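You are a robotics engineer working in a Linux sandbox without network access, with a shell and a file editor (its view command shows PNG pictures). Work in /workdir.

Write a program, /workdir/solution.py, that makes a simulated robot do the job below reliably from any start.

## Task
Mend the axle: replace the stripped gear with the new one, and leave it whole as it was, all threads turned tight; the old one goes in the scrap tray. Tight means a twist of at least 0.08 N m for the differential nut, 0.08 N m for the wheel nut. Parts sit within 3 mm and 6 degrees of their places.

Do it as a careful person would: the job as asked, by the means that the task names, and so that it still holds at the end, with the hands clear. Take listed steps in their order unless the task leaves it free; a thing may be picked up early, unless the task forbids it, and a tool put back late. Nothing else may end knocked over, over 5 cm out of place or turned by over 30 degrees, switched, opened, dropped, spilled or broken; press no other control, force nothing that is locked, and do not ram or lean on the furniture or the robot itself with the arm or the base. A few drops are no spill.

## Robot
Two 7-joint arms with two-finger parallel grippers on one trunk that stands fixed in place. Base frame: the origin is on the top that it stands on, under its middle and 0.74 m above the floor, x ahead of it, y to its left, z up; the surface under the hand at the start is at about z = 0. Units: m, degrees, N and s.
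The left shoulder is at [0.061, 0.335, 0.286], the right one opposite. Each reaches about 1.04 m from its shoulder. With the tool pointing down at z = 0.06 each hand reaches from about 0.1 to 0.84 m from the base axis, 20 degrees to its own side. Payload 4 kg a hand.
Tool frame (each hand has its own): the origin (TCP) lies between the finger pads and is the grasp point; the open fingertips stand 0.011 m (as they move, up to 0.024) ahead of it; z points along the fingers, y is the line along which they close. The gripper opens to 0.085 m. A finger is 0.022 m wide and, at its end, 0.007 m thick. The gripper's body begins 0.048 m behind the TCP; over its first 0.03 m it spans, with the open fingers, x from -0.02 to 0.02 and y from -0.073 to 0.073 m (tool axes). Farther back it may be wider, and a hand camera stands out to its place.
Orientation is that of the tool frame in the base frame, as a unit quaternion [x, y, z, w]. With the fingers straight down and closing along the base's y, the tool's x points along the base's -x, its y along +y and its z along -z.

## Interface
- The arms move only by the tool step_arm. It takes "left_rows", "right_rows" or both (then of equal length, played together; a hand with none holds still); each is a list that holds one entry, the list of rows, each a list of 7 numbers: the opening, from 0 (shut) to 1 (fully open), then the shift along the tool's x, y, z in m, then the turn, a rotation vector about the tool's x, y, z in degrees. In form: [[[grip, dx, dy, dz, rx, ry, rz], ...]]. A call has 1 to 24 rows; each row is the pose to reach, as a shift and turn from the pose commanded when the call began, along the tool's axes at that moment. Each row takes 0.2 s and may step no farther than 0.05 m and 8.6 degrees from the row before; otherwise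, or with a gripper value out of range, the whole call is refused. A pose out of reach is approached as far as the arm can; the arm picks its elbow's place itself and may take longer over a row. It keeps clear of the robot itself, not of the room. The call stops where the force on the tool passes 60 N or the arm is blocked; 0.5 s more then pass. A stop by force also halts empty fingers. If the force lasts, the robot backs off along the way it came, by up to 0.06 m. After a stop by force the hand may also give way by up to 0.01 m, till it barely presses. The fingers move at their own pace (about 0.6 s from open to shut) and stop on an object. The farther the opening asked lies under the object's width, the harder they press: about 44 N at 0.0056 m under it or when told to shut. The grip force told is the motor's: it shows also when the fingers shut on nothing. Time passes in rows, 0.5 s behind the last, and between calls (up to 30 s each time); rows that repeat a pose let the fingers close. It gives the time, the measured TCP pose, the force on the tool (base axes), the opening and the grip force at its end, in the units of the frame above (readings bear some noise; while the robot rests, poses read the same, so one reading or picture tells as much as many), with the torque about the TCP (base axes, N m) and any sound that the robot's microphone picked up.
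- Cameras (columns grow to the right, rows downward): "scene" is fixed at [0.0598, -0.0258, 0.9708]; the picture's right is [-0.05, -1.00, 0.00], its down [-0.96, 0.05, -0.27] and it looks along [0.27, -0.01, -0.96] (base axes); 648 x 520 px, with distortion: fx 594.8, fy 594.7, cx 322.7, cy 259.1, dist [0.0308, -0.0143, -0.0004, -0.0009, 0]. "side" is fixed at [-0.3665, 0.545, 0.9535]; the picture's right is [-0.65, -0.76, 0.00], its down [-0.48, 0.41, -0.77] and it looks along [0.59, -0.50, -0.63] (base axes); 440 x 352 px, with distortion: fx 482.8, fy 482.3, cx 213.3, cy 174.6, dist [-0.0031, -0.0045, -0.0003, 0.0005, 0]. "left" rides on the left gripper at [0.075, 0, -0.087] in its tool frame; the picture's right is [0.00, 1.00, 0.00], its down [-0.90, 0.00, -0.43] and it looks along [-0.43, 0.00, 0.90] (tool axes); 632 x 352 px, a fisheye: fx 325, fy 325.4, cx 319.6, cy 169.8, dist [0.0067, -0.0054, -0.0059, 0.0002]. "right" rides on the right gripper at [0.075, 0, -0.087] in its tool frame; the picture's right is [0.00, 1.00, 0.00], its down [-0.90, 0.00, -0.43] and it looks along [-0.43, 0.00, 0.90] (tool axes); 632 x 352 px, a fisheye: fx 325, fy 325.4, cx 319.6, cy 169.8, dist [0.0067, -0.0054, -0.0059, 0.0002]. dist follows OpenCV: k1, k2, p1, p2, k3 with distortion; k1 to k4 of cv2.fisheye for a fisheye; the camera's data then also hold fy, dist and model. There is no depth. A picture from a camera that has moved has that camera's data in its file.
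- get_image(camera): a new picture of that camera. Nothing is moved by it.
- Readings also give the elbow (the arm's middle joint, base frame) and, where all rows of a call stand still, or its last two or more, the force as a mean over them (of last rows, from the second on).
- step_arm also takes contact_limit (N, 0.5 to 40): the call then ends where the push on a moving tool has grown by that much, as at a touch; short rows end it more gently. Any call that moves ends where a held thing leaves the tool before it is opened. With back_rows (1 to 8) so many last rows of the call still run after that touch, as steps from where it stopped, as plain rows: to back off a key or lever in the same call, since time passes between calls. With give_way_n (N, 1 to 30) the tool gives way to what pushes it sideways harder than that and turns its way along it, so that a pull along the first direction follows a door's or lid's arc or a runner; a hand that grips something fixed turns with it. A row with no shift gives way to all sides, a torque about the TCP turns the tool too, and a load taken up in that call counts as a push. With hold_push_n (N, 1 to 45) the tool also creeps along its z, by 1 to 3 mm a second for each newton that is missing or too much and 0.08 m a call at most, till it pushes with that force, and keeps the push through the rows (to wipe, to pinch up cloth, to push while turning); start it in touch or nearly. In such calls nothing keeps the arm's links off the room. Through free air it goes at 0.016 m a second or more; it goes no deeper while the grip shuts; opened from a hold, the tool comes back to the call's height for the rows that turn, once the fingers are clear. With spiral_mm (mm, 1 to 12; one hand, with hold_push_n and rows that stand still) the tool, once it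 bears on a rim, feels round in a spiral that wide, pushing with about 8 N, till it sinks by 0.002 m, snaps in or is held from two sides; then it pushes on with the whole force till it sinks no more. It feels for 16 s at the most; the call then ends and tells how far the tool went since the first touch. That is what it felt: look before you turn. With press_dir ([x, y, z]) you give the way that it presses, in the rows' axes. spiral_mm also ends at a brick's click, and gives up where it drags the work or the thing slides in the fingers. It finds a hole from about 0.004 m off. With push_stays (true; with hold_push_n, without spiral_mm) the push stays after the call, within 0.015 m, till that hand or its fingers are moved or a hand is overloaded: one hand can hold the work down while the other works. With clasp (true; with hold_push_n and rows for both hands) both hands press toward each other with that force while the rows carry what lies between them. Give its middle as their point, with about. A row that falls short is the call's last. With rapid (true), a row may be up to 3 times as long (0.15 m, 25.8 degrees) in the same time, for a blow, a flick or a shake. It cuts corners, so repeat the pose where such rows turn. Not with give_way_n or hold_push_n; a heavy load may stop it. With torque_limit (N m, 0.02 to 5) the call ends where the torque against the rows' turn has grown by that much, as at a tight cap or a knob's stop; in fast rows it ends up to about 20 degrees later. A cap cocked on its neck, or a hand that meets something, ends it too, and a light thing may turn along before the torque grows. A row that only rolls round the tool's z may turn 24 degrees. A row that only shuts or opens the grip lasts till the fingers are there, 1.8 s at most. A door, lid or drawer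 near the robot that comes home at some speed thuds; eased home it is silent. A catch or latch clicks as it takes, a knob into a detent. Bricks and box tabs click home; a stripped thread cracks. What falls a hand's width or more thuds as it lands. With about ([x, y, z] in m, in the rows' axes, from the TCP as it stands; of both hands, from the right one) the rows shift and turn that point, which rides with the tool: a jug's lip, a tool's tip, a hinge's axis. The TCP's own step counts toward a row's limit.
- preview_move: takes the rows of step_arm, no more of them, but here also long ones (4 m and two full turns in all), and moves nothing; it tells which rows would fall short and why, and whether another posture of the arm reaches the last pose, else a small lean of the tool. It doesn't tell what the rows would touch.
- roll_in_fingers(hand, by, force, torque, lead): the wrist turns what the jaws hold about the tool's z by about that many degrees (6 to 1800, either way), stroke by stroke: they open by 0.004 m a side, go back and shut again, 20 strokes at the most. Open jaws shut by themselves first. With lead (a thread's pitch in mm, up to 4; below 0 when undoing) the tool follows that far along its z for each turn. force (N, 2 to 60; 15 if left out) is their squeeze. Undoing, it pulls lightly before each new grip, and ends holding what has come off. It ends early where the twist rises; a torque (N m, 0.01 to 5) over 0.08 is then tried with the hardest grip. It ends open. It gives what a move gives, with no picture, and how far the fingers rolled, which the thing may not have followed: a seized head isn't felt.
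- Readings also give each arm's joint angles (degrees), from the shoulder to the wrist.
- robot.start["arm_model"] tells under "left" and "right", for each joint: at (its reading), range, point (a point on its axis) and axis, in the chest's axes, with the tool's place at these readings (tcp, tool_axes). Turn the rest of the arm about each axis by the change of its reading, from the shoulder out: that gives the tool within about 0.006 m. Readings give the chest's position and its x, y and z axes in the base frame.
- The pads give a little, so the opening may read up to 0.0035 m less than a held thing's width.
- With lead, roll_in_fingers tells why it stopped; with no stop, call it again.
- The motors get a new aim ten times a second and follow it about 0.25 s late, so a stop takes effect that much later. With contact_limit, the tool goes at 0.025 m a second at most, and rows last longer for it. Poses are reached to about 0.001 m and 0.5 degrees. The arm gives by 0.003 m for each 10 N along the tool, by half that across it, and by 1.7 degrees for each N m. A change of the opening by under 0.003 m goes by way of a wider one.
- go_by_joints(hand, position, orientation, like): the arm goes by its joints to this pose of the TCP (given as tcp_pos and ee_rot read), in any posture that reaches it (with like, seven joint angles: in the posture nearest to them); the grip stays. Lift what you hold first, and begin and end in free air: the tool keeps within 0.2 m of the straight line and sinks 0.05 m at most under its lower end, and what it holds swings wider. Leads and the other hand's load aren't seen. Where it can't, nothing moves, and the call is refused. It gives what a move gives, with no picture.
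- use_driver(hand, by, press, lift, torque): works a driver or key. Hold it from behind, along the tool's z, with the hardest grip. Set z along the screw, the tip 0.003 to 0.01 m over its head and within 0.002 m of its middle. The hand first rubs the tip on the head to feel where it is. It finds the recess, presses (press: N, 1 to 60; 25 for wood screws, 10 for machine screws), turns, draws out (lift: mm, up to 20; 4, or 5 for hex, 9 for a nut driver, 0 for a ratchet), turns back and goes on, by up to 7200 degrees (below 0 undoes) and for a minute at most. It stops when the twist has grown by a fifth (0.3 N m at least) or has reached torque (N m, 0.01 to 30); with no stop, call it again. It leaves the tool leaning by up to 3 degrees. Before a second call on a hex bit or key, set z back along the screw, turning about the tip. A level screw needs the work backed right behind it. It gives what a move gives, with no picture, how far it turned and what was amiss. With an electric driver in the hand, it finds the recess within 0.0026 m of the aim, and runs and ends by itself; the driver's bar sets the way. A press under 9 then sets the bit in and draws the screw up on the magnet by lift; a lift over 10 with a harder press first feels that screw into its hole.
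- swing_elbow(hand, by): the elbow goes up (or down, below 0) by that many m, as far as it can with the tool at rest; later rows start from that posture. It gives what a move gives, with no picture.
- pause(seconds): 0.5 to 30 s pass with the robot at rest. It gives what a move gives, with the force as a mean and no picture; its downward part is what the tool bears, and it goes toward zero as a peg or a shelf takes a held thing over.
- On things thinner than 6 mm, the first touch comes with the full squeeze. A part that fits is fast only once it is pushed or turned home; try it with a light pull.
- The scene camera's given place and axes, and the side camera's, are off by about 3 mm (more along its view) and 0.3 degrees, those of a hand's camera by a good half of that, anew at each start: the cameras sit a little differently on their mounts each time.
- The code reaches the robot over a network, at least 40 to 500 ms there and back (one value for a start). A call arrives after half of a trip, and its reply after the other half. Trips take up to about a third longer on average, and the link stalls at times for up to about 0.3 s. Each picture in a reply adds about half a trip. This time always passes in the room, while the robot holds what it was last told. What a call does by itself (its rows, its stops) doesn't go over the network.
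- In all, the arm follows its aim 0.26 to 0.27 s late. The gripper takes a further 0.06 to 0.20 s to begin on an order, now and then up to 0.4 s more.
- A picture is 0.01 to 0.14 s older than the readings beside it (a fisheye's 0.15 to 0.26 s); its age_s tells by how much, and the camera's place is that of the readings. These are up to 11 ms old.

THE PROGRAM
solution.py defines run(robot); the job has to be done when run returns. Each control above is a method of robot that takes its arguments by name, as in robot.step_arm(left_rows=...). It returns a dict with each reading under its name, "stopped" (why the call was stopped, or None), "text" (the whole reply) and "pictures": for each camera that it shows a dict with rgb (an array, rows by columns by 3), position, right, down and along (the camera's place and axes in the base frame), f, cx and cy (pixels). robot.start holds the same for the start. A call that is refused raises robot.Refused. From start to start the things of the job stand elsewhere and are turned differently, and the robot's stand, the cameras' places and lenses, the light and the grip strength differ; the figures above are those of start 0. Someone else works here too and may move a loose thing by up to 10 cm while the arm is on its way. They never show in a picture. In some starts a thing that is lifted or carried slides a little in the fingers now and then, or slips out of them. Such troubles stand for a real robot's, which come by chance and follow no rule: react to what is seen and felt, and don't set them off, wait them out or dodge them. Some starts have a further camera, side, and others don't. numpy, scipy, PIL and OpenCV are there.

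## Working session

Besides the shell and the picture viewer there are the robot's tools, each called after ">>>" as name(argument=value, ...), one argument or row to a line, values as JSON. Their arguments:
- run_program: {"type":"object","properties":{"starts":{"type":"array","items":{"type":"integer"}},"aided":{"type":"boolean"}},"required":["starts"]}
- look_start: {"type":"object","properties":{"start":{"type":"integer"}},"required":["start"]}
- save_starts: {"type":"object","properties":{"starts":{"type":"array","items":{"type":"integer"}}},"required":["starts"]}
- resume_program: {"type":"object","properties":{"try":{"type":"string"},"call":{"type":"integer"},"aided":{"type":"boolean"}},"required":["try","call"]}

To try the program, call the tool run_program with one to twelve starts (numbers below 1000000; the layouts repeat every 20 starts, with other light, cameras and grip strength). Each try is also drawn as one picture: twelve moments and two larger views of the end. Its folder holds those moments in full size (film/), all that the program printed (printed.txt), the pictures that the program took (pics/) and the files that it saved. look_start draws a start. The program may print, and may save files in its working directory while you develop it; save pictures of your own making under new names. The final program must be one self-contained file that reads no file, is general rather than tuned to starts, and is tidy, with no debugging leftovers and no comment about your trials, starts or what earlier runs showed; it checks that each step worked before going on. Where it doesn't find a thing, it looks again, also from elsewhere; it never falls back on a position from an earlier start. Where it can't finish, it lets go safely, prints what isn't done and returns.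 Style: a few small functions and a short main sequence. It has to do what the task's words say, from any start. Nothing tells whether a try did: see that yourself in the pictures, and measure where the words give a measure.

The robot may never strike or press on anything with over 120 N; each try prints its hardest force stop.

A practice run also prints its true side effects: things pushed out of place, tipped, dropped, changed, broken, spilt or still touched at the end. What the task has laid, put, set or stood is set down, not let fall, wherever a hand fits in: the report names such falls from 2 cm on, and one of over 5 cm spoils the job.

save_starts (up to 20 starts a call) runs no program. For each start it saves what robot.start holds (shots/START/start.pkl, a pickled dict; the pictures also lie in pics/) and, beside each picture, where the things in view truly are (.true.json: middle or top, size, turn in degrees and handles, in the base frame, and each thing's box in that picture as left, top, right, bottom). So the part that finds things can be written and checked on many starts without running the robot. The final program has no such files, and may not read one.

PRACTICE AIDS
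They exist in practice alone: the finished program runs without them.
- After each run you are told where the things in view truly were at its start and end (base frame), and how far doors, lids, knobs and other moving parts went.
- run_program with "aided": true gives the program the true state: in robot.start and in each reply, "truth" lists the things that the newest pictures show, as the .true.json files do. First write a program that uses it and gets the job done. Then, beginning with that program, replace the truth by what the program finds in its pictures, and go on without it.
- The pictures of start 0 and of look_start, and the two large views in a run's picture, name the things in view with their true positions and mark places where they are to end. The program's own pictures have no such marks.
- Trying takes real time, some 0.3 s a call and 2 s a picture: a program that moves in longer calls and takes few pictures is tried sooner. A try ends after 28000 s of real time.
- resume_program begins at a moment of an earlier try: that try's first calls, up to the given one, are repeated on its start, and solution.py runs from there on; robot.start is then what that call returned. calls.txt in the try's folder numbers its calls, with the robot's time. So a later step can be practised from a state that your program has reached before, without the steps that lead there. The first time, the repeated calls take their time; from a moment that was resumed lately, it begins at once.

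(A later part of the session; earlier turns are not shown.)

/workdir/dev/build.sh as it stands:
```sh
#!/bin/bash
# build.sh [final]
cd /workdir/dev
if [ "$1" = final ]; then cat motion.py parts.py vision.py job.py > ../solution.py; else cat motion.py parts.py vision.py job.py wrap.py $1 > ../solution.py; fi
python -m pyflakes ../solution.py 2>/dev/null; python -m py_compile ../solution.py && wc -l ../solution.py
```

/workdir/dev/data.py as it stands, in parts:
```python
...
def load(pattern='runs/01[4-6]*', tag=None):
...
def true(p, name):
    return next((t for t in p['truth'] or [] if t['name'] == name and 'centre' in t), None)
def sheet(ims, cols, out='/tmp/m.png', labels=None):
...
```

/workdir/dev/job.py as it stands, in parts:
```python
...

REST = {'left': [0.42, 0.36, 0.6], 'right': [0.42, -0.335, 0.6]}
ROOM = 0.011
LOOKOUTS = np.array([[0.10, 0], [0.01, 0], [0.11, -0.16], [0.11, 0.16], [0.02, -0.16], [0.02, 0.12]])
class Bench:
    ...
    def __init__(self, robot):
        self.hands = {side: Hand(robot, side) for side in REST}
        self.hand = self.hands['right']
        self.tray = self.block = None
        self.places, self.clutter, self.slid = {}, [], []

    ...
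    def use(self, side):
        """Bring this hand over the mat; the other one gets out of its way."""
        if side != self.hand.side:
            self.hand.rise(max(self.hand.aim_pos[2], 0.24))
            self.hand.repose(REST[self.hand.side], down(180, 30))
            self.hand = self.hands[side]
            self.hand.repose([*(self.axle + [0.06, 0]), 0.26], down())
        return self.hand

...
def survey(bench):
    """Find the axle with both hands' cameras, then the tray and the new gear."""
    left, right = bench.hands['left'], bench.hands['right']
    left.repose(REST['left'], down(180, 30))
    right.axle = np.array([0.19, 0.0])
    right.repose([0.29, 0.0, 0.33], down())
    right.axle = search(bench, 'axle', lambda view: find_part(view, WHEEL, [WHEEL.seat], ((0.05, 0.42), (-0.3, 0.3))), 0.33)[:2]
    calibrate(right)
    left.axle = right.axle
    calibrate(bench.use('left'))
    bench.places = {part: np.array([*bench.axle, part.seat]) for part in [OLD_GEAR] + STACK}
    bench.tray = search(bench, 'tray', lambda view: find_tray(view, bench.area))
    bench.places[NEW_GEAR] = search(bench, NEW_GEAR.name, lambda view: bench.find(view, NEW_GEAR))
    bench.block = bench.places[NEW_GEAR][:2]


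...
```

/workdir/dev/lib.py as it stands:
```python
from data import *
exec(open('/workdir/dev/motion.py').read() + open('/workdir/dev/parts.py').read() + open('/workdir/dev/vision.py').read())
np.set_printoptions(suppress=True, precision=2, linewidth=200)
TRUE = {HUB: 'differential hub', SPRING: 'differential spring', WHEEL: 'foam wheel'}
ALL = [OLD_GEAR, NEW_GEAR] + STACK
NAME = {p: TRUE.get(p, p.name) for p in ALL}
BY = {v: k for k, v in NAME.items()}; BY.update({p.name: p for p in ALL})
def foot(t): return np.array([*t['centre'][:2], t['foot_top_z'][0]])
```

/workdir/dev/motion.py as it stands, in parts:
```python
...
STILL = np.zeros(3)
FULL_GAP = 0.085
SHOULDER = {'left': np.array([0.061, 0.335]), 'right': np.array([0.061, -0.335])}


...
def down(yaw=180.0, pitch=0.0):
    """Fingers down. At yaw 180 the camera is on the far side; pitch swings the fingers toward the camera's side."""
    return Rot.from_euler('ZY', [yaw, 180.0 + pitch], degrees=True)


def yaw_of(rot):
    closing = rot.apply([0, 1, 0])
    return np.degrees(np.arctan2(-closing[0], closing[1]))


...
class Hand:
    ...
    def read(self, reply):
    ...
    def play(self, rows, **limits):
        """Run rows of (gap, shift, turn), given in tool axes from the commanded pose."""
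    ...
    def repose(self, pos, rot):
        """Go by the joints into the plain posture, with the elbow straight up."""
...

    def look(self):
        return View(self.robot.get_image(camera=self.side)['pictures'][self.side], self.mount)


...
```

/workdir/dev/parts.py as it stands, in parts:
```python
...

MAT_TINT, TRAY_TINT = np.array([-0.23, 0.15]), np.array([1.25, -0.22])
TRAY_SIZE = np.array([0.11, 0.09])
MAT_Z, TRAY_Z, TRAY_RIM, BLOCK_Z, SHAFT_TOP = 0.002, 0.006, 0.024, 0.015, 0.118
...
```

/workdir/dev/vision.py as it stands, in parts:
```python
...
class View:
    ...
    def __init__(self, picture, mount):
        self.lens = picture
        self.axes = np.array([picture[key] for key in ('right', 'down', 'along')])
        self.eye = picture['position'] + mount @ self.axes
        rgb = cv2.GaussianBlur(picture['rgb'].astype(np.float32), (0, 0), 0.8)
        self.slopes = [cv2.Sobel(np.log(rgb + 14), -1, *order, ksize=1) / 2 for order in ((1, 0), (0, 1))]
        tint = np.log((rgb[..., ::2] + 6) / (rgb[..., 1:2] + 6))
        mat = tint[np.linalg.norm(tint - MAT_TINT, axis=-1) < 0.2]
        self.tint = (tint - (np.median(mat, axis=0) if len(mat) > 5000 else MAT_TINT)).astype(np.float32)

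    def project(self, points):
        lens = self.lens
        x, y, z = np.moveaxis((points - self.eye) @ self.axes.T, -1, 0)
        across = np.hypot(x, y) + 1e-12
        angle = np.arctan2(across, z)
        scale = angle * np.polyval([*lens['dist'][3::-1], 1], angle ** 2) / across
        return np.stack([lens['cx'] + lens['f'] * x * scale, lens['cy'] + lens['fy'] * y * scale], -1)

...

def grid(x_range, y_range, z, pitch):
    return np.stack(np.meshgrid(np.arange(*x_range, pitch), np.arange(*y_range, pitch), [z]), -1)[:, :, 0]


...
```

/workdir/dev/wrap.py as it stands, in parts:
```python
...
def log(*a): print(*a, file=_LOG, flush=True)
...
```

>>> save_starts(
  starts=[20,21,22,23,24,25,26,27,28,29,30,31,32,33,34,35,36,37,38,39],
)

```text
shots/20: start.pkl, pics/000_scene.true.json, pics/000_right.true.json, pics/000_left.true.json, pics/000_side.true.json
shots/21: start.pkl, pics/000_scene.true.json, pics/000_right.true.json, pics/000_left.true.json, pics/000_side.true.json
shots/22: start.pkl, pics/000_scene.true.json, pics/000_right.true.json, pics/000_left.true.json, pics/000_side.true.json
shots/23: start.pkl, pics/000_scene.true.json, pics/000_right.true.json, pics/000_left.true.json, pics/000_side.true.json
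shots/24: start.pkl, pics/000_scene.true.json, pics/000_right.true.json, pics/000_left.true.json, pics/000_side.true.json
shots/25: start.pkl, pics/000_scene.true.json, pics/000_right.true.json, pics/000_left.true.json, pics/000_side.true.json
shots/26: start.pkl, pics/000_scene.true.json, pics/000_right.true.json, pics/000_left.true.json, pics/000_side.true.json
shots/27: start.pkl, pics/000_scene.true.json, pics/000_right.true.json, pics/000_left.true.json, pics/000_side.true.json
shots/28: start.pkl, pics/000_scene.true.json, pics/000_right.true.json, pics/000_left.true.json, pics/000_side.true.json
shots/29: start.pkl, pics/000_scene.true.json, pics/000_right.true.json, pics/000_left.true.json, pics/000_side.true.json
shots/30: start.pkl, pics/000_scene.true.json, pics/000_right.true.json, pics/000_left.true.json, pics/000_side.true.json
shots/31: start.pkl, pics/000_scene.true.json, pics/000_right.true.json, pics/000_left.true.json, pics/000_side.true.json
shots/32: start.pkl, pics/000_scene.true.json, pics/000_right.true.json, pics/000_left.true.json, pics/000_side.true.json
shots/33: start.pkl, pics/000_scene.true.json, pics/000_right.true.json, pics/000_left.true.json, pics/000_side.true.json
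shots/34: start.pkl, pics/000_scene.true.json, pics/000_right.true.json, pics/000_left.true.json, pics/000_side.true.json
shots/35: start.pkl, pics/000_scene.true.json, pics/000_right.true.json, pics/000_left.true.json, pics/000_side.true.json
shots/36: start.pkl, pics/000_scene.true.json, pics/000_right.true.json, pics/000_left.true.json, pics/000_side.true.json
shots/37: start.pkl, pics/000_scene.true.json, pics/000_right.true.json, pics/000_left.true.json, pics/000_side.true.json
shots/38: start.pkl, pics/000_scene.true.json, pics/000_right.true.json, pics/000_left.true.json, pics/000_side.true.json
shots/39: start.pkl, pics/000_scene.true.json, pics/000_right.true.json, pics/000_left.true.json, pics/000_side.true.json
```

```bash
cd /workdir/dev; cat > t15.py <<'E'
from lib import *
ims=[];lab=[];T=[]
for s in range(40):
    st=pickle.load(open(f'/workdir/shots/{s}/start.pkl','rb'))
    tr=json=None
    import json
    tr=[t for t in json.load(open(f'/workdir/shots/{s}/pics/000_scene.true.json')) if t['name']=='foam wheel'] if s<0 else None
    for cam in ('left','right'):
        pic=st['pictures'][cam]
        rgb=cv2.GaussianBlur(pic['rgb'].astype(np.float32),(0,0),0.8)
        ims.append(cv2.resize(pic['rgb'],None,fx=0.3,fy=0.3,interpolation=cv2.INTER_AREA)); lab.append(f'{s}{cam[0]}')
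    print(s, np.round(st['left_tcp_pos'],2), round(yaw_of(Rot.from_quat(st['left_ee_rot']))), np.round(st['right_tcp_pos'],2), round(yaw_of(Rot.from_quat(st['right_ee_rot']))))
sheet(ims,8,labels=lab)
E
python t15.py
```

```text
0 [0.35 0.14 0.4 ] 0 [ 0.47 -0.27  0.33] 0
1 [0.43 0.17 0.35] 0 [ 0.42 -0.18  0.38] 0
2 [0.35 0.14 0.4 ] 0 [ 0.42 -0.19  0.39] 0
3 [0.43 0.4  0.36] 0 [ 0.45 -0.07  0.37] 0
4 [0.34 0.17 0.39] 0 [ 0.37 -0.08  0.38] 0
5 [0.46 0.29 0.32] 0 [ 0.37 -0.07  0.36] 0
6 [0.4  0.23 0.31] 0 [ 0.44 -0.14  0.3 ] 0
7 [0.34 0.17 0.38] 0 [ 0.37 -0.08  0.39] 0
8 [0.43 0.17 0.37] 0 [ 0.42 -0.19  0.32] 0
9 [0.33 0.18 0.37] 0 [ 0.37 -0.08  0.39] 0
10 [0.44 0.13 0.3 ] 0 [ 0.35 -0.13  0.4 ] 0
11 [0.42 0.19 0.34] 0 [ 0.42 -0.18  0.32] 0
12 [0.4  0.23 0.3 ] 0 [ 0.44 -0.14  0.35] 0
13 [0.36 0.12 0.41] 0 [ 0.35 -0.13  0.4 ] 0
14 [0.34 0.17 0.36] 0 [ 0.34 -0.15  0.39] 0
15 [0.44 0.32 0.4 ] 0 [ 0.46 -0.06  0.36] 0
16 [0.4  0.22 0.33] 0 [ 0.36 -0.1   0.4 ] 0
17 [0.36 0.11 0.37] 0 [ 0.43 -0.16  0.35] 0
18 [0.33 0.17 0.37] 0 [ 0.41 -0.21  0.37] 0
19 [0.38 0.26 0.33] 0 [ 0.37 -0.07  0.35] 0
20 [0.35 0.13 0.41] 0 [ 0.43 -0.16  0.32] 0
21 [0.33 0.18 0.4 ] 0 [ 0.42 -0.2   0.32] 0
22 [0.34 0.16 0.4 ] 0 [ 0.43 -0.17  0.36] 0
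23 [0.46 0.41 0.33] 0 [ 0.45 -0.08  0.31] 0
24 [0.32 0.19 0.39] 0 [ 0.37 -0.08  0.35] 0
25 [0.53 0.36 0.3 ] 0 [ 0.36 -0.1   0.36] 0
26 [0.46 0.35 0.35] 0 [ 0.37 -0.07  0.39] 0
27 [0.45 0.3  0.31] 0 [ 0.44 -0.13  0.31] 0
28 [0.42 0.18 0.33] 0 [ 0.41 -0.21  0.33] 0
29 [0.39 0.24 0.31] 0 [ 0.36 -0.11  0.4 ] 0
30 [0.43 0.17 0.31] 0 [ 0.34 -0.16  0.41] 0
31 [0.43 0.17 0.35] 0 [ 0.41 -0.21  0.35] 0
32 [0.32 0.2  0.39] 0 [ 0.37 -0.08  0.34] 0
33 [0.42 0.18 0.35] 0 [ 0.4  -0.22  0.34] 0
34 [0.43 0.17 0.37] 0 [ 0.41 -0.21  0.37] 0
35 [0.46 0.29 0.36] 0 [ 0.37 -0.08  0.35] 0
36 [0.51 0.37 0.31] 0 [ 0.37 -0.05  0.32] 0
37 [0.43 0.17 0.3 ] 0 [ 0.44 -0.14  0.34] 0
38 [0.34 0.16 0.39] 0 [ 0.36 -0.12  0.37] 0
39 [0.43 0.33 0.35] 0 [ 0.37 -0.04  0.35] 0
```

View /tmp/m.png

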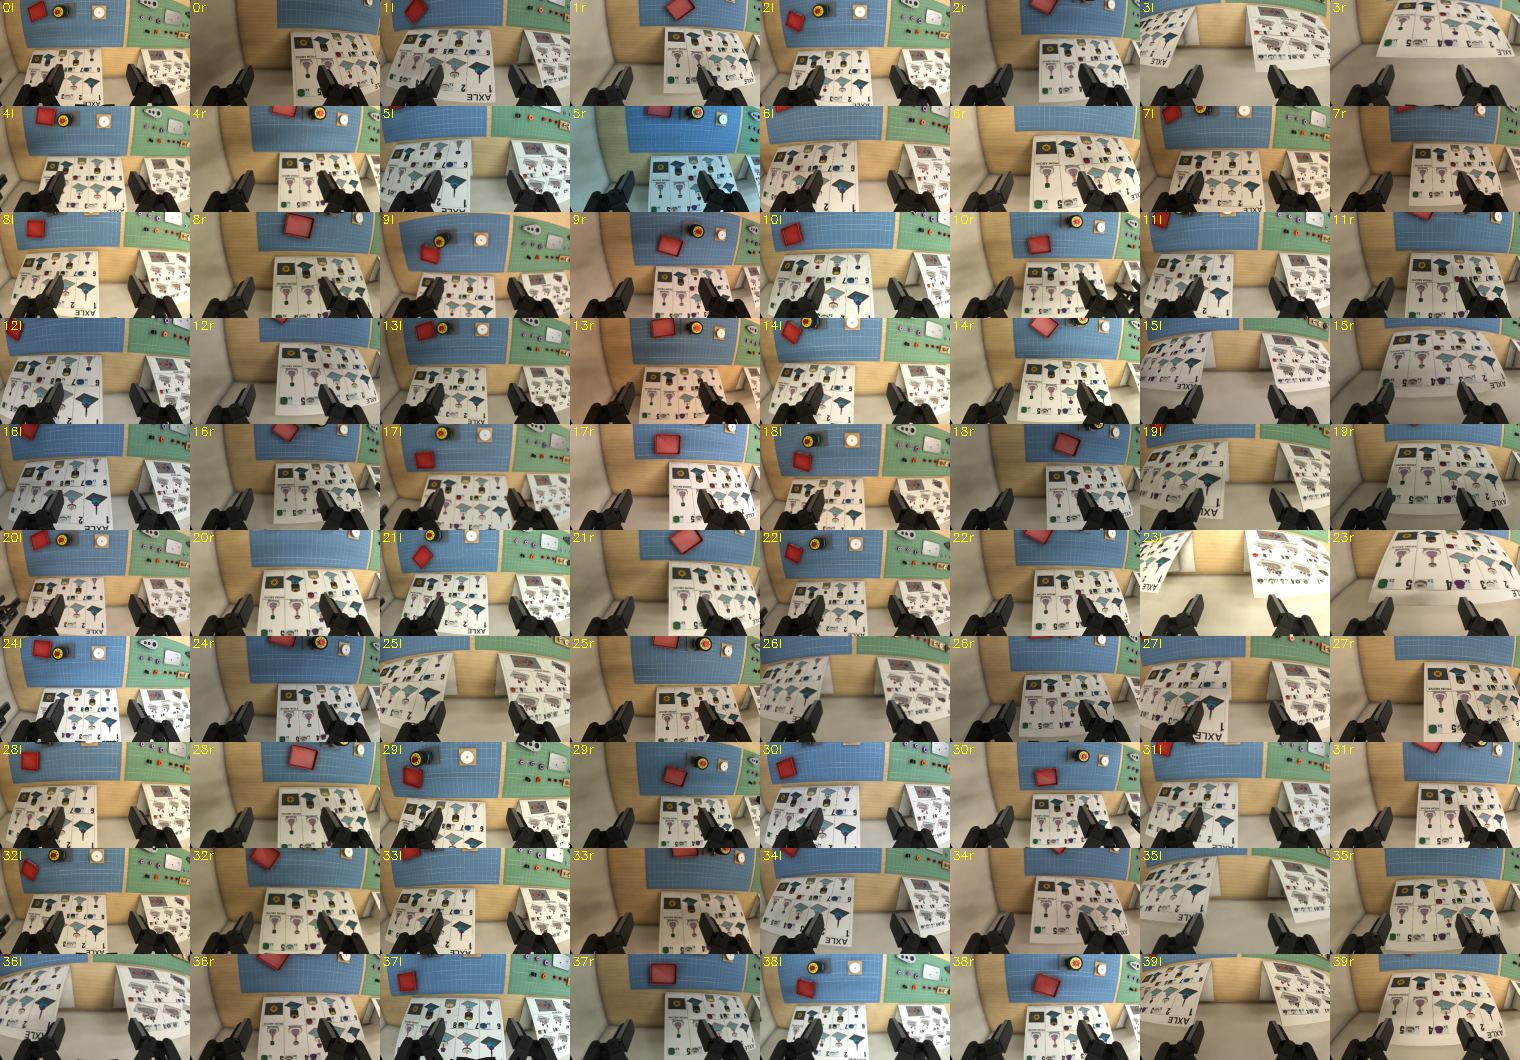

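```bash
cd /workdir/dev; python - <<'E'
s=open('vision.py').read()
old=s[s.index("        tint = np.log((rgb[..., ::2]"):s.index("    def project")]
new='''        tint = np.log((rgb[..., ::2] + 6) / (rgb[..., 1:2] + 6))
        self.tint = tint - mat_tint(tint[rgb[..., 2] > 30])

'''
s=s.replace(old,new)
s=s.replace('''def grid(x_range''','''def mat_tint(tints):
    """The mat is the bluest large thing in every picture; its tint tells the camera's colour cast."""
    blueness = tints[:, 1] - tints[:, 0]
    mat = np.median(tints[blueness > np.percentile(blueness, 75)], axis=0)
    for _ in range(3):
        mat = np.median(tints[np.linalg.norm(tints - mat, axis=1) < 0.15], axis=0)
    return mat


def grid(x_range''')
open('vision.py','w').write(s)
s=open('parts.py').read()
s=s.replace("MAT_TINT, TRAY_TINT = np.array([-0.23, 0.15]), np.array([1.25, -0.22])\nTRAY_SIZE = np.array([0.11, 0.09])","TRAY_TINT, TRAY_SIZE = np.array([1.25, -0.22]), np.array([0.11, 0.09])")
open('parts.py','w').write(s)
E
cat > t16.py <<'E'
from lib import *
import time
out={}
t0=time.time();n=0
for i,p in enumerate(load()):
    if i%5 or p['cam']=='scene': continue
    rgb = cv2.GaussianBlur(p['pic']['rgb'].astype(np.float32), (0, 0), 0.8)
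    tint = np.log((rgb[..., ::2] + 6) / (rgb[..., 1:2] + 6))
    m=mat_tint(tint[rgb[...,2]>30]); n+=1
    out.setdefault((p['run'],p['cam']),[]).append([*m, np.mean(np.linalg.norm(tint-m,axis=-1)<0.15)])
print((time.time()-t0)/n)
for k,a in out.items(): a=np.array(a); print(k,len(a),a.min(0),a.max(0))
E
python t16.py; python - <<'E'
import pickle, numpy as np
for s in (23,3,13,9,5,24,21):
    st=pickle.load(open(f'/workdir/shots/{s}/start.pkl','rb'))
    print(s,[(c,np.percentile(st['pictures'][c]['rgb'],[5,50,95]), (st['pictures'][c]['rgb']>=254).mean().round(2)) for c in ('left','right')])
E
```

```text
0.06091133362608529
('014_start3', 'left') 12 [-0.25  0.15  0.27] [-0.24  0.16  0.66]
('015_start1', 'left') 10 [-0.27  0.18  0.31] [-0.26  0.19  0.48]
('015_start1', 'right') 1 [-0.26  0.17  0.41] [-0.26  0.17  0.41]
('015_start2', 'left') 11 [-0.25  0.15  0.39] [-0.24  0.16  0.67]
('015_start4', 'left') 11 [-0.23  0.11  0.32] [-0.22  0.12  0.73]
('015_start9', 'left') 11 [-0.21  0.14  0.36] [-0.21  0.15  0.49]
('016_start10', 'left') 9 [-0.29  0.16  0.38] [-0.29  0.17  0.58]
('016_start11', 'left') 12 [-0.26  0.16  0.34] [-0.24  0.17  0.7 ]
('016_start12', 'left') 10 [-0.28  0.21  0.4 ] [-0.28  0.21  0.71]
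('016_start12', 'right') 1 [-0.27  0.19  0.39] [-0.27  0.19  0.39]
('016_start13', 'left') 11 [-0.26  0.14  0.37] [-0.25  0.15  0.68]
('016_start14', 'left') 11 [-0.25  0.13  0.32] [-0.24  0.14  0.64]
('016_start15', 'left') 12 [-0.25  0.2   0.31] [-0.24  0.2   0.7 ]
('016_start16', 'left') 9 [-0.31  0.24  0.32] [-0.3   0.24  0.68]
('016_start16', 'right') 1 [-0.27  0.18  0.48] [-0.27  0.18  0.48]
('016_start17', 'left') 11 [-0.22  0.13  0.3 ] [-0.21  0.14  0.56]
('016_start5', 'left') 7 [-0.35  0.22  0.32] [-0.34  0.23  0.54]
('016_start6', 'left') 11 [-0.22  0.13  0.33] [-0.21  0.13  0.65]
('016_start7', 'left') 11 [-0.19  0.1   0.33] [-0.18  0.11  0.66]
('016_start8', 'left') 11 [-0.22  0.11  0.33] [-0.21  0.11  0.62]
23 [('left', array([ 45., 207., 255.]), np.float64(0.23)), ('right', array([ 34., 160., 235.]), np.float64(0.0))]
3 [('left', array([ 30., 155., 223.]), np.float64(0.0)), ('right', array([ 30., 142., 212.]), np.float64(0.0))]
13 [('left', array([ 21., 106., 197.]), np.float64(0.0)), ('right', array([ 18., 108., 204.]), np.float64(0.0))]
9 [('left', array([ 22., 120., 216.]), np.float64(0.0)), ('right', array([ 21., 111., 206.]), np.float64(0.0))]
5 [('left', array([ 27., 134., 226.]), np.float64(0.0)), ('right', array([ 23., 118., 198.]), np.float64(0.0))]
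24 [('left', array([ 31., 143., 255.]), np.float64(0.08)), ('right', array([ 22., 106., 189.]), np.float64(0.0))]
21 [('left', array([ 29., 139., 248.]), np.float64(0.03)), ('right', array([ 29., 121., 225.]), np.float64(0.0))]
```

```bash
cd /workdir/dev; python - <<'E'
s=open('job.py').read()
s=s.replace("REST = {'left': [0.42, 0.36, 0.6], 'right': [0.42, -0.335, 0.6]}\n","")
s=s.replace("for side in REST}","for side in SHOULDER}")
s=s.replace("""            self.hand.repose(REST[self.hand.side], down(180, 30))
""","""            self.hand.rest()
""")
s=s.replace("""    left.repose(REST['left'], down(180, 30))
""","""    for hand in (left, right):
        hand.draw_back()
    left.rest()
""")
open('job.py','w').write(s)
s=open('motion.py').read()
s=s.replace("""    def look(self):""","""    def draw_back(self):
        \"\"\"Straight toward the trunk, away from the wall and whatever hangs on it.\"\"\"
        shift = self.aim_rot.inv().apply([min(0, REST_X - self.pos[0]), 0, 0])
        self.play([(self.aim_gap, shift * k / 8, STILL) for k in range(1, 9)])

    def rest(self):
        \"\"\"Fold up in front of the shoulder, high enough for the other arm to work below.\"\"\"
        self.repose([REST_X, SHOULDER[self.side][1], 0.62], down(180, 40))

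    def look(self):""")
s=s.replace("FULL_GAP = 0.085\n","FULL_GAP = 0.085\nREST_X = 0.3\n")
open('motion.py','w').write(s)
E
./build.sh
```

```text
855 ../solution.py
```

>>> run_program(
  starts=[3,5,11,13,14,23],
  aided=true,
)

```text
start 3: the program ran to its end; ended at 48 s after 18 calls; force stops 0; side effects: none; picture: runs/022_start3/film.png
truly, at the start (base frame, m): new gear middle [0.148, 0.205, 0.019], turned -90.0 degrees; foam wheel middle [0.133, 0.04, 0.086], turned -90.0 degrees; wheel nut middle [0.133, 0.04, 0.115], turned -90.0 degrees; stripped gear middle [0.133, 0.04, 0.056], turned -90.0 degrees; scrap tray top [0.167, -0.138, 0.006], turned 59.0 degrees; leaflet middle [0.433, 0.013, 0.133], turned -91.0 degrees; leaflet middle [0.439, 0.66, 0.133], turned -90.0 degrees; drive cup middle [0.233, 0.47, 0.015], turned -90.0 degrees; belt pulley middle [0.233, 0.535, 0.009], turned -90.0 degrees; small bearing carrier middle [0.16, 0.43, 0.008], turned -90.0 degrees; small bearing carrier middle [0.16, 0.485, 0.008], turned -90.0 degrees
truly, at the end (base frame, m): new gear middle [0.148, 0.205, 0.019], turned -90.0 degrees; foam wheel middle [0.133, 0.04, 0.086], turned -90.0 degrees; wheel nut middle [0.133, 0.04, 0.115], turned -90.0 degrees; stripped gear middle [0.133, 0.04, 0.056], turned -90.0 degrees; scrap tray top [0.167, -0.138, 0.006], turned 59.0 degrees; leaflet middle [0.433, 0.013, 0.133], turned -91.0 degrees
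Stopped: the right hand did not get to [ 0.3   -0.335  0.62 ]. Not done: park wheel nut, park wheel, park differential nut, park spring, park thrust bearing, park hub, scrap stripped gear, put_on new gear, put_on hub, put_on thrust bearing, put_on spring, put_on differential nut, put_on wheel, put_on wheel nut

start 5: the program ran to its end; ended at 77 s after 43 calls; force stops 0; side effects: none; picture: runs/022_start5/film.png
truly, at the start (base frame, m): new gear middle [0.298, 0.205, 0.019], turned -90.0 degrees; foam wheel middle [0.283, 0.04, 0.086], turned -90.0 degrees; wheel nut middle [0.283, 0.04, 0.115], turned -90.0 degrees; stripped gear middle [0.283, 0.04, 0.056], turned -90.0 degrees; scrap tray top [0.262, -0.096, 0.006], turned 80.0 degrees; leaflet middle [0.592, 0.067, 0.133], turned -89.0 degrees; drive cup middle [0.383, 0.47, 0.015], turned -90.0 degrees; scrap tray middle [0.262, -0.096, 0.013], turned -100.0 degrees; small bearing carrier middle [0.31, 0.43, 0.008], turned -90.0 degrees; small bearing carrier middle [0.31, 0.485, 0.008], turned -90.0 degrees; belt pulley middle [0.383, 0.535, 0.009], turned -90.0 degrees; upper gear case middle [0.228, 0.459, 0.013], turned -90.0 degrees; large bearing carrier middle [0.318, 0.54, 0.008], turned -90.0 degrees
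truly, at the end (base frame, m): new gear middle [0.298, 0.205, 0.019], turned -90.0 degrees; foam wheel middle [0.283, 0.04, 0.086], turned -90.0 degrees; wheel nut middle [0.283, 0.04, 0.115], turned -90.0 degrees; stripped gear middle [0.283, 0.04, 0.056], turned -90.0 degrees; scrap tray top [0.262, -0.096, 0.006], turned 80.0 degrees; leaflet middle [0.592, 0.067, 0.133], turned -89.0 degrees; scrap tray middle [0.262, -0.096, 0.013], turned -100.0 degrees; small bearing carrier middle [0.31, 0.43, 0.008], turned -90.0 degrees; upper gear case middle [0.228, 0.459, 0.013], turned -90.0 degrees; drive cup middle [0.383, 0.47, 0.015], turned -90.0 degrees; small bearing carrier middle [0.31, 0.485, 0.008], turned -90.0 degrees
Stopped: the wheel nut is nowhere to be seen. Not done: park wheel nut, park wheel, park differential nut, park spring, park thrust bearing, park hub, scrap stripped gear, put_on new gear, put_on hub, put_on thrust bearing, put_on spring, put_on differential nut, put_on wheel, put_on wheel nut

start 11: the program ran to its end; ended at 788 s after 393 calls; force stops 0; side effects: none; picture: runs/022_start11/film.png
truly, at the start (base frame, m): new gear middle [0.298, 0.155, 0.019], turned -90.0 degrees; foam wheel middle [0.283, -0.01, 0.086], turned -90.0 degrees; wheel nut middle [0.283, -0.01, 0.115], turned -90.0 degrees; stripped gear middle [0.283, -0.01, 0.056], turned -90.0 degrees; scrap tray top [0.293, -0.194, 0.006], turned 65.0 degrees; leaflet middle [0.592, -0.034, 0.133], turned -92.0 degrees; scrap tray middle [0.293, -0.194, 0.013], turned -115.0 degrees; small bearing carrier middle [0.31, 0.38, 0.008], turned -90.0 degrees; drive cup middle [0.383, 0.42, 0.015], turned -90.0 degrees; small bearing carrier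 middle [0.31, 0.435, 0.008], turned -90.0 degrees; upper gear case middle [0.228, 0.409, 0.013], turned -90.0 degrees; belt pulley middle [0.383, 0.485, 0.009], turned -90.0 degrees
truly, at the end (base frame, m): new gear middle [0.283, -0.01, 0.056], turned -90.0 degrees; foam wheel middle [0.283, -0.01, 0.086], turned -83.0 degrees; wheel nut middle [0.283, -0.01, 0.115], turned -68.0 degrees; stripped gear middle [0.293, -0.192, 0.01], turned -115.0 degrees; scrap tray top [0.293, -0.194, 0.006], turned 65.0 degrees; scrap tray middle [0.293, -0.194, 0.013], turned -115.0 degrees; leaflet middle [0.592, -0.034, 0.133], turned -92.0 degrees
The axle is mended.

start 13: the program ran to its end; ended at 763 s after 368 calls; force stops 0; side effects: none; picture: runs/022_start13/film.png
truly, at the start (base frame, m): new gear middle [0.297, 0.155, 0.019], turned -86.0 degrees; foam wheel middle [0.283, -0.01, 0.086], turned -90.0 degrees; wheel nut middle [0.283, -0.01, 0.115], turned -90.0 degrees; stripped gear middle [0.283, -0.01, 0.056], turned -90.0 degrees; scrap tray top [0.289, -0.14, 0.006], turned 97.0 degrees; scrap tray middle [0.289, -0.14, 0.013], turned -83.0 degrees; leaflet middle [0.594, -0.034, 0.133], turned -91.0 degrees
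truly, at the end (base frame, m): new gear middle [0.283, -0.01, 0.056], turned -86.0 degrees; foam wheel middle [0.283, -0.01, 0.086], turned -120.0 degrees; wheel nut middle [0.283, -0.01, 0.115], turned -69.0 degrees; stripped gear middle [0.289, -0.141, 0.01], turned -82.0 degrees; scrap tray top [0.289, -0.14, 0.006], turned 97.0 degrees; scrap tray middle [0.289, -0.14, 0.013], turned -83.0 degrees; leaflet middle [0.594, -0.034, 0.133], turned -91.0 degrees
The axle is mended.

start 14: the program ran to its end; ended at 821 s after 409 calls; force stops 0; side effects: none; picture: runs/022_start14/film.png
truly, at the start (base frame, m): new gear middle [0.248, 0.155, 0.019], turned -90.0 degrees; foam wheel middle [0.233, -0.01, 0.086], turned -90.0 degrees; wheel nut middle [0.233, -0.01, 0.115], turned -90.0 degrees; stripped gear middle [0.233, -0.01, 0.056], turned -90.0 degrees; scrap tray top [0.264, -0.157, 0.006], turned 52.0 degrees; leaflet middle [0.54, -0.047, 0.133], turned -93.0 degrees; scrap tray middle [0.264, -0.157, 0.013], turned -128.0 degrees; small bearing carrier middle [0.26, 0.38, 0.008], turned -90.0 degrees; drive cup middle [0.333, 0.42, 0.015], turned -90.0 degrees; small bearing carrier middle [0.26, 0.435, 0.008], turned -90.0 degrees
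truly, at the end (base frame, m): new gear middle [0.233, -0.01, 0.056], turned -91.0 degrees; foam wheel middle [0.233, -0.01, 0.086], turned -90.0 degrees; wheel nut middle [0.233, -0.01, 0.115], turned -71.0 degrees; stripped gear middle [0.264, -0.157, 0.01], turned -128.0 degrees; scrap tray top [0.264, -0.157, 0.006], turned 52.0 degrees; scrap tray middle [0.264, -0.157, 0.013], turned -128.0 degrees; leaflet middle [0.54, -0.047, 0.133], turned -93.0 degrees
The axle is mended.

start 23: the program ran to its end; ended at 46 s after 18 calls; force stops 0; side effects: none; picture: runs/022_start23/film.png
truly, at the start (base frame, m): new gear middle [0.148, 0.205, 0.019], turned -90.0 degrees; foam wheel middle [0.133, 0.04, 0.086], turned -90.0 degrees; wheel nut middle [0.133, 0.04, 0.115], turned -90.0 degrees; stripped gear middle [0.133, 0.04, 0.056], turned -90.0 degrees; scrap tray top [0.167, -0.138, 0.006], turned 59.0 degrees; leaflet middle [0.433, 0.013, 0.133], turned -90.0 degrees; leaflet middle [0.438, 0.66, 0.133], turned -90.0 degrees; drive cup middle [0.233, 0.47, 0.015], turned -90.0 degrees; belt pulley middle [0.233, 0.535, 0.009], turned -90.0 degrees; scrap tray middle [0.167, -0.138, 0.013], turned -121.0 degrees; small bearing carrier middle [0.16, 0.43, 0.008], turned -90.0 degrees; small bearing carrier middle [0.16, 0.485, 0.008], turned -90.0 degrees
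truly, at the end (base frame, m): new gear middle [0.148, 0.205, 0.019], turned -90.0 degrees; foam wheel middle [0.133, 0.04, 0.086], turned -90.0 degrees; wheel nut middle [0.133, 0.04, 0.115], turned -90.0 degrees; stripped gear middle [0.133, 0.04, 0.056], turned -90.0 degrees; scrap tray top [0.167, -0.138, 0.006], turned 59.0 degrees; leaflet middle [0.433, 0.013, 0.133], turned -90.0 degrees
Stopped: the right hand did not get to [ 0.3   -0.335  0.62 ]. Not done: park wheel nut, park wheel, park differential nut, park spring, park thrust bearing, park hub, scrap stripped gear, put_on new gear, put_on hub, put_on thrust bearing, put_on spring, put_on differential nut, put_on wheel, put_on wheel nut
```

```bash
cd /workdir/runs; grep -v '   T ' 022_start3/log.txt | cut -c1-330 | tail -22; echo; grep -v '   T ' 022_start23/log.txt | cut -c1-330 | tail -5; echo; grep -v '   T ' 022_start5/log.txt | cut -c1-150 | tail -52
```

```text
  4 t25 survey/repose R [289.7  -0.2 329.7] yaw-180 tl[ 0.  -0.2] F[0.5, 0.4, 0.2] Mz0.01 g85.1/0 J[53, 12, -1, 87, 0, 79, -55] ey-0.26  
  5 t26 survey/search/travel/go R [289.8  -0.2 329.7] yaw-180 tl[ 0.  -0.2] F[0.1, 0.5, -1.3] Mz-0.01 g85.1/0 J[53, 12, -1, 87, 0, 79, -55] ey-0.26  
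  6 t26 survey/search/look PIC right 
  7 t28 survey/search/travel/go R [199.5   0.6 329.5] yaw180 tl[0.1 0.5] F[-0.4, 0.4, 0.9] Mz-0.02 g85.1/0 J[61, 6, -6, 95, 0, 77, -67] ey-0.29  
  8 t28 survey/search/look PIC right 
        fit wheel [133.3  40.9  64. ] by [0.8 0.4 0. ] edge 0.76 colour 0.84
  9 t32 survey/calibrate/reach/go R [200.4   1.  330.5] yaw-11 tl[-0.1  0.5] F[0.8, -0.9, -0.3] Mz0.0 g85.1/0 J[9, 34, -94, 93, 34, 89, 63] ey-0.30  
 10 t34 survey/calibrate/reach/go R [134.3  41.7 165.5] yaw-11 tl[0.1 0.1] F[0.6, 0.0, 0.1] Mz-0.02 g72.1/0 J[31, 43, -76, 109, 46, 66, 43] ey-0.19  
 11 t34 survey/calibrate/look PIC right 
        fit wheel [136.9  36.9  64. ] by [ 3.6 -4.   0. ] edge 0.28 colour 0.66
        fit wheel [141.3  35.9  56.7] by [ 4.3 -0.9 -7.3] edge 0.28 colour 0.73
 12 t38 survey/calibrate/reach/go R [133.9  41.6 164.8] yaw169 tl[-0.2  0.3] F[0.6, -0.5, 0.4] Mz-0.03 g72.1/0 J[121, 28, 60, 113, -30, 55, -57] ey-0.15  
 13 t39 survey/calibrate/reach/go R [133.1  40.9 163.6] yaw169 tl[-0.1  0.1] F[-0.6, 0.6, 0.0] Mz0.0 g72.1/0 J[121, 28, 60, 113, -30, 55, -56] ey-0.15  
 14 t39 survey/calibrate/look PIC right 
        fit wheel [132.8  40.8  64. ] by [-0.5 -0.1  0. ] edge 0.63 colour 0.89
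        fit wheel [130.7  41.2  59.5] by [-2.1  0.4 -4.5] edge 0.77 colour 0.90
        CAL right [136.    38.58] [ 1.58 -2.58 -7.77]
 15 t41 survey/use/rise/go R [133.9  40.6 239.6] yaw169 tl[-0.1  0.1] F[0.2, -0.1, -1.0] Mz-0.02 g72.1/0 J[127, 21, 65, 105, -21, 66, -65] ey-0.20  
 16 t46 survey/use/rest/repose R [ 375.6 -169.6  468.6] yaw175 tl[11.9 19.6] F[0.3, 0.1, -0.6] Mz0.04 g72.1/0 J[44, -9, 26, 89, -11, 81, -20] ey-0.38 stopped (right hand): the arm was blocked ['the right upper arm leant on something, up to 22 N', 'stops so far: 1', 'stopped (right hand): the arm was blocked; the commanded pose i
 17 t47 withdraw/set_gap R [ 375.4 -169.5  468.8] yaw175 tl[11.9 19.5] F[-0.3, 0.2, -0.7] Mz0.0 g85.0/0 J[44, -9, 25, 89, -11, 81, -21] ey-0.38  ['the right upper arm leant on something, up to 18 N', 'stops so far: 1']
 18 t48 withdraw/rise/go R [ 375.4 -169.6  468.8] yaw175 tl[11.9 19.5] F[0.0, 0.0, 0.3] Mz0.02 g85.0/0 J[44, -9, 25, 89, -11, 81, -21] ey-0.38  ['the right upper arm leant on something, up to 18 N', 'stops so far: 1']
wall 75

 15 t39 survey/use/rise/go R [129.1  43.6 242.2] yaw169 tl[-0.1 -0.1] F[0.0, 0.2, 0.7] Mz0.01 g72.2/0 J[127, 21, 66, 104, -21, 67, -65] ey-0.20  ['head pan, tilt: [7.1, 70.5]']
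 16 t44 survey/use/rest/repose R [ 374.3 -165.   469.3] yaw176 tl[11.6 19.4] F[-0.7, 0.2, 0.7] Mz0.0 g72.4/0 J[46, -8, 26, 88, -10, 81, -21] ey-0.38 stopped (right hand): the arm was blocked ['the right upper arm leant on something, up to 18 N', 'head pan, tilt: [7.1, 70.5]', 'stops so far: 1', 'stopped (right hand): the arm was
 17 t45 withdraw/set_gap R [ 374.5 -165.5  469.7] yaw176 tl[11.6 19.4] F[-0.1, 0.1, -0.9] Mz0.01 g85.1/0 J[46, -8, 26, 88, -10, 81, -21] ey-0.38  ['the right upper arm leant on something, up to 9 N', 'head pan, tilt: [7.1, 70.5]', 'stops so far: 1']
 18 t46 withdraw/rise/go R [ 374.5 -165.5  469.7] yaw176 tl[11.6 19.4] F[0.2, 0.1, 1.4] Mz-0.01 g85.1/0 J[46, -8, 26, 88, -10, 81, -21] ey-0.38  ['the right upper arm leant on something, up to 5 N', 'head pan, tilt: [7.1, 70.5]', 'stops so far: 1']
wall 73

  9 t27 survey/calibrate/look PIC right 
        fit wheel [283.5  40.7  64. ] by [ 0.6 -0.4  0. ] edge 0.69 colour 0.84
        fit wheel [285.2  39.7  60.1] by [ 1.7 -0.9 -3.9] edge 0.85 colour 0.85
 10 t31 survey/calibrate/reach/go R [283.1  40.9 164.2] yaw149 tl[-0.1  0.1] F[0.7, 0.4, -0.1] Mz0.01 g72.6/0 J[101, 40, 69, 103, -41, 66, -49] ey-0.0
 11 t31 survey/calibrate/reach/go R [283.3  40.5 163.8] yaw150 tl[-0.1 -0.1] F[-0.5, 0.2, 0.0] Mz0.0 g72.2/0 J[101, 40, 69, 103, -41, 66, -49] ey-0.05
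 12 t31 survey/calibrate/look PIC right 
        fit wheel [279.6  42.6  64. ] by [-3.4  1.5  0. ] edge 0.22 colour 0.55
        fit wheel [277.3  44.   59.5] by [-2.3  1.4 -4.5] edge 0.23 colour 0.58
        CAL right [281.27  41.86] [-0.18 -2.24 -5.71]
 13 t33 survey/use/rise/go R [282.7  41.2 240.4] yaw150 tl[-0.1  0. ] F[0.7, 0.6, 1.2] Mz-0.02 g72.2/0 J[104, 35, 74, 95, -34, 76, -54] ey-0.09  
 14 t39 survey/use/rest/repose R [ 299.7 -335.2  619.8] yaw-180 tl[37.  -0.1] F[-0.4, 0.1, -0.5] Mz-0.02 g72.2/0 J[-6, -28, 0, 78, -4, 89, 5] ey-0.31 
 15 t42 survey/use/repose L [341.1  41.9 259.7] yaw180 tl[0.2 0.3] F[-0.3, -0.6, 1.3] Mz-0.02 g85.1/0 J[49, 15, 5, 97, -1, 67, -44] ey0.24  
 16 t44 survey/calibrate/reach/go L [280.9  42.  163.9] yaw-143 tl[-0.4 -0.1] F[-0.9, -0.2, 0.9] Mz0.04 g72.7/0 J[59, 18, 9, 114, -4, 47, -84] ey0.22 
 17 t44 survey/calibrate/look PIC left 
        fit wheel [283.6  42.2  64. ] by [2.3 0.3 0. ] edge 0.82 colour 0.81
        fit wheel [283.9  42.4  64.6] by [0.3 0.2 0.6] edge 0.83 colour 0.81
 18 t47 survey/calibrate/reach/go L [281.3  41.  164.7] yaw37 tl[-0.5 -0.4] F[-0.6, 0.7, -1.1] Mz0.0 g72.7/0 J[2, 53, -89, 112, 55, 76, 33] ey0.33  
 19 t48 survey/calibrate/reach/go L [281.3  41.  164.7] yaw37 tl[-0.  -0.3] F[-0.1, -0.7, -0.3] Mz-0.01 g72.7/0 J[2, 53, -89, 112, 55, 76, 32] ey0.33 
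 20 t48 survey/calibrate/look PIC left 
        fit wheel [288.6  40.2  64. ] by [ 7.4 -1.7  0. ] edge 0.22 colour 0.66
        fit wheel [288.5  40.1  64.2] by [-0.1 -0.   0.2] edge 0.23 colour 0.66
        CAL left [286.2   41.24] [ 2.28 -1.24 -0.16]
 21 t51 survey/search/travel/go L [281.   40.8 163.8] yaw-180 tl[-0.1 -0.3] F[-0.8, -0.1, 0.5] Mz0.01 g72.7/0 J[60, 18, 10, 114, -4, 47, -47] ey0.22  
 22 t52 survey/search/travel/go L [386.5  41.8 270.6] yaw-180 tl[-0.1 -0.2] F[0.0, 0.4, -0.2] Mz0.04 g85.2/0 J[50, 19, 12, 90, -4, 71, -36] ey0.22  
 23 t52 survey/search/look PIC left 
        tray (array([ 0.2673, -0.0951]), 80.53767395019531)
 24 t53 survey/search/travel/go L [386.1  41.5 270.6] yaw-180 tl[-0.   0.2] F[0.6, -0.4, 0.3] Mz0.0 g85.2/0 J[50, 19, 12, 90, -4, 71, -37] ey0.23  
 25 t53 survey/search/look PIC left 
        fit new gear [301.4 206.7  15. ] by [-0.3  0.9  0. ] edge 0.47 colour 0.82
        fit new gear [294.9 213.4   2. ] by [-0.9  0.1  0. ] edge 0.47 colour 0.82
==== park wheel nut
 26 t57 fetch/travel/go L [385.5  41.5 270.6] yaw-29 tl[0.2 0.2] F[0.6, -0.4, -0.9] Mz0.01 g85.2/0 J[-2, 46, -87, 88, 46, 88, 124] ey0.36  
 27 t59 fetch/travel/go L [285.7  40.7 168. ] yaw-29 tl[-0.  -0.1] F[-0.5, 0.3, -0.2] Mz-0.01 g37.5/0 J[2, 46, -82, 111, 49, 69, 105] ey0.33  
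 28 t59 fetch/look PIC left wheel nut
        fit wheel nut [286.2  41.2 114.2] by [0.  0.  1.8] edge 0.16 colour 0.31
   !! confirm missed wheel nut
 29 t62 fetch/search/travel/go L [285.4  40.8 167.7] yaw-180 tl[ 0.  -0.3] F[0.6, -0.3, 0.1] Mz-0.01 g37.5/0 J[101, 31, 71, 115, -35, 59, -13] ey0.11 
 30 t64 fetch/search/travel/go L [386.9  42.  269.9] yaw180 tl[ 0.  -0.1] F[-0.2, 0.2, 0.1] Mz0.02 g84.8/0 J[85, 31, 71, 91, -29, 78, -11] ey0.11  
 31 t64 fetch/search/look PIC left wheel nut
 32 t65 fetch/search/travel/go L [296.6  41.7 269.6] yaw-180 tl[ 0.1 -0.2] F[0.7, -0.1, -0.3] Mz0.0 g84.8/0 J[107, 23, 79, 102, -24, 73, -21] ey0.16  
 33 t65 fetch/search/look PIC left wheel nut
 34 t67 fetch/search/travel/go L [ 395.7 -118.7  268.9] yaw180 tl[0.1 0.2] F[-0.3, 0.2, -0.2] Mz-0.02 g84.8/0 J[80, 46, 64, 63, -40, 91, -27] ey0.03  
 35 t67 fetch/search/look PIC left wheel nut
 36 t70 fetch/search/travel/go L [396.2 200.5 269.9] yaw180 tl[ 0.1 -0. ] F[-0.2, 1.1, -0.1] Mz0.01 g84.8/0 J[79, 19, 77, 104, -20, 71, 4] ey0.18  
 37 t70 fetch/search/look PIC left wheel nut
 38 t73 fetch/search/travel/go L [ 305.8 -119.2  270.3] yaw180 tl[0.1 0.2] F[0.2, 0.0, -0.3] Mz-0.04 g84.8/0 J[95, 41, 68, 75, -37, 87, -31] ey0.05  
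 39 t73 fetch/search/look PIC left wheel nut
 40 t75 fetch/search/travel/go L [306.2 161.1 270. ] yaw180 tl[ 0.1 -0. ] F[-0.3, -0.8, -0.6] Mz0.03 g84.8/0 J[120, 10, 99, 114, -11, 68, -16] ey0.25 
 41 t75 fetch/search/look PIC left wheel nut
 42 t76 withdraw/set_gap L [306.2 160.8 270.1] yaw180 tl[0.1 0.1] F[-0.3, 0.0, -0.5] Mz-0.01 g84.8/0 J[120, 10, 98, 114, -11, 68, -16] ey0.25  
 43 t77 withdraw/rise/go L [306.2 160.8 270.1] yaw180 tl[0.1 0.1] F[1.1, 1.1, -0.5] Mz-0.02 g84.8/0 J[120, 10, 98, 114, -11, 68, -16] ey0.25  
wall 174
```

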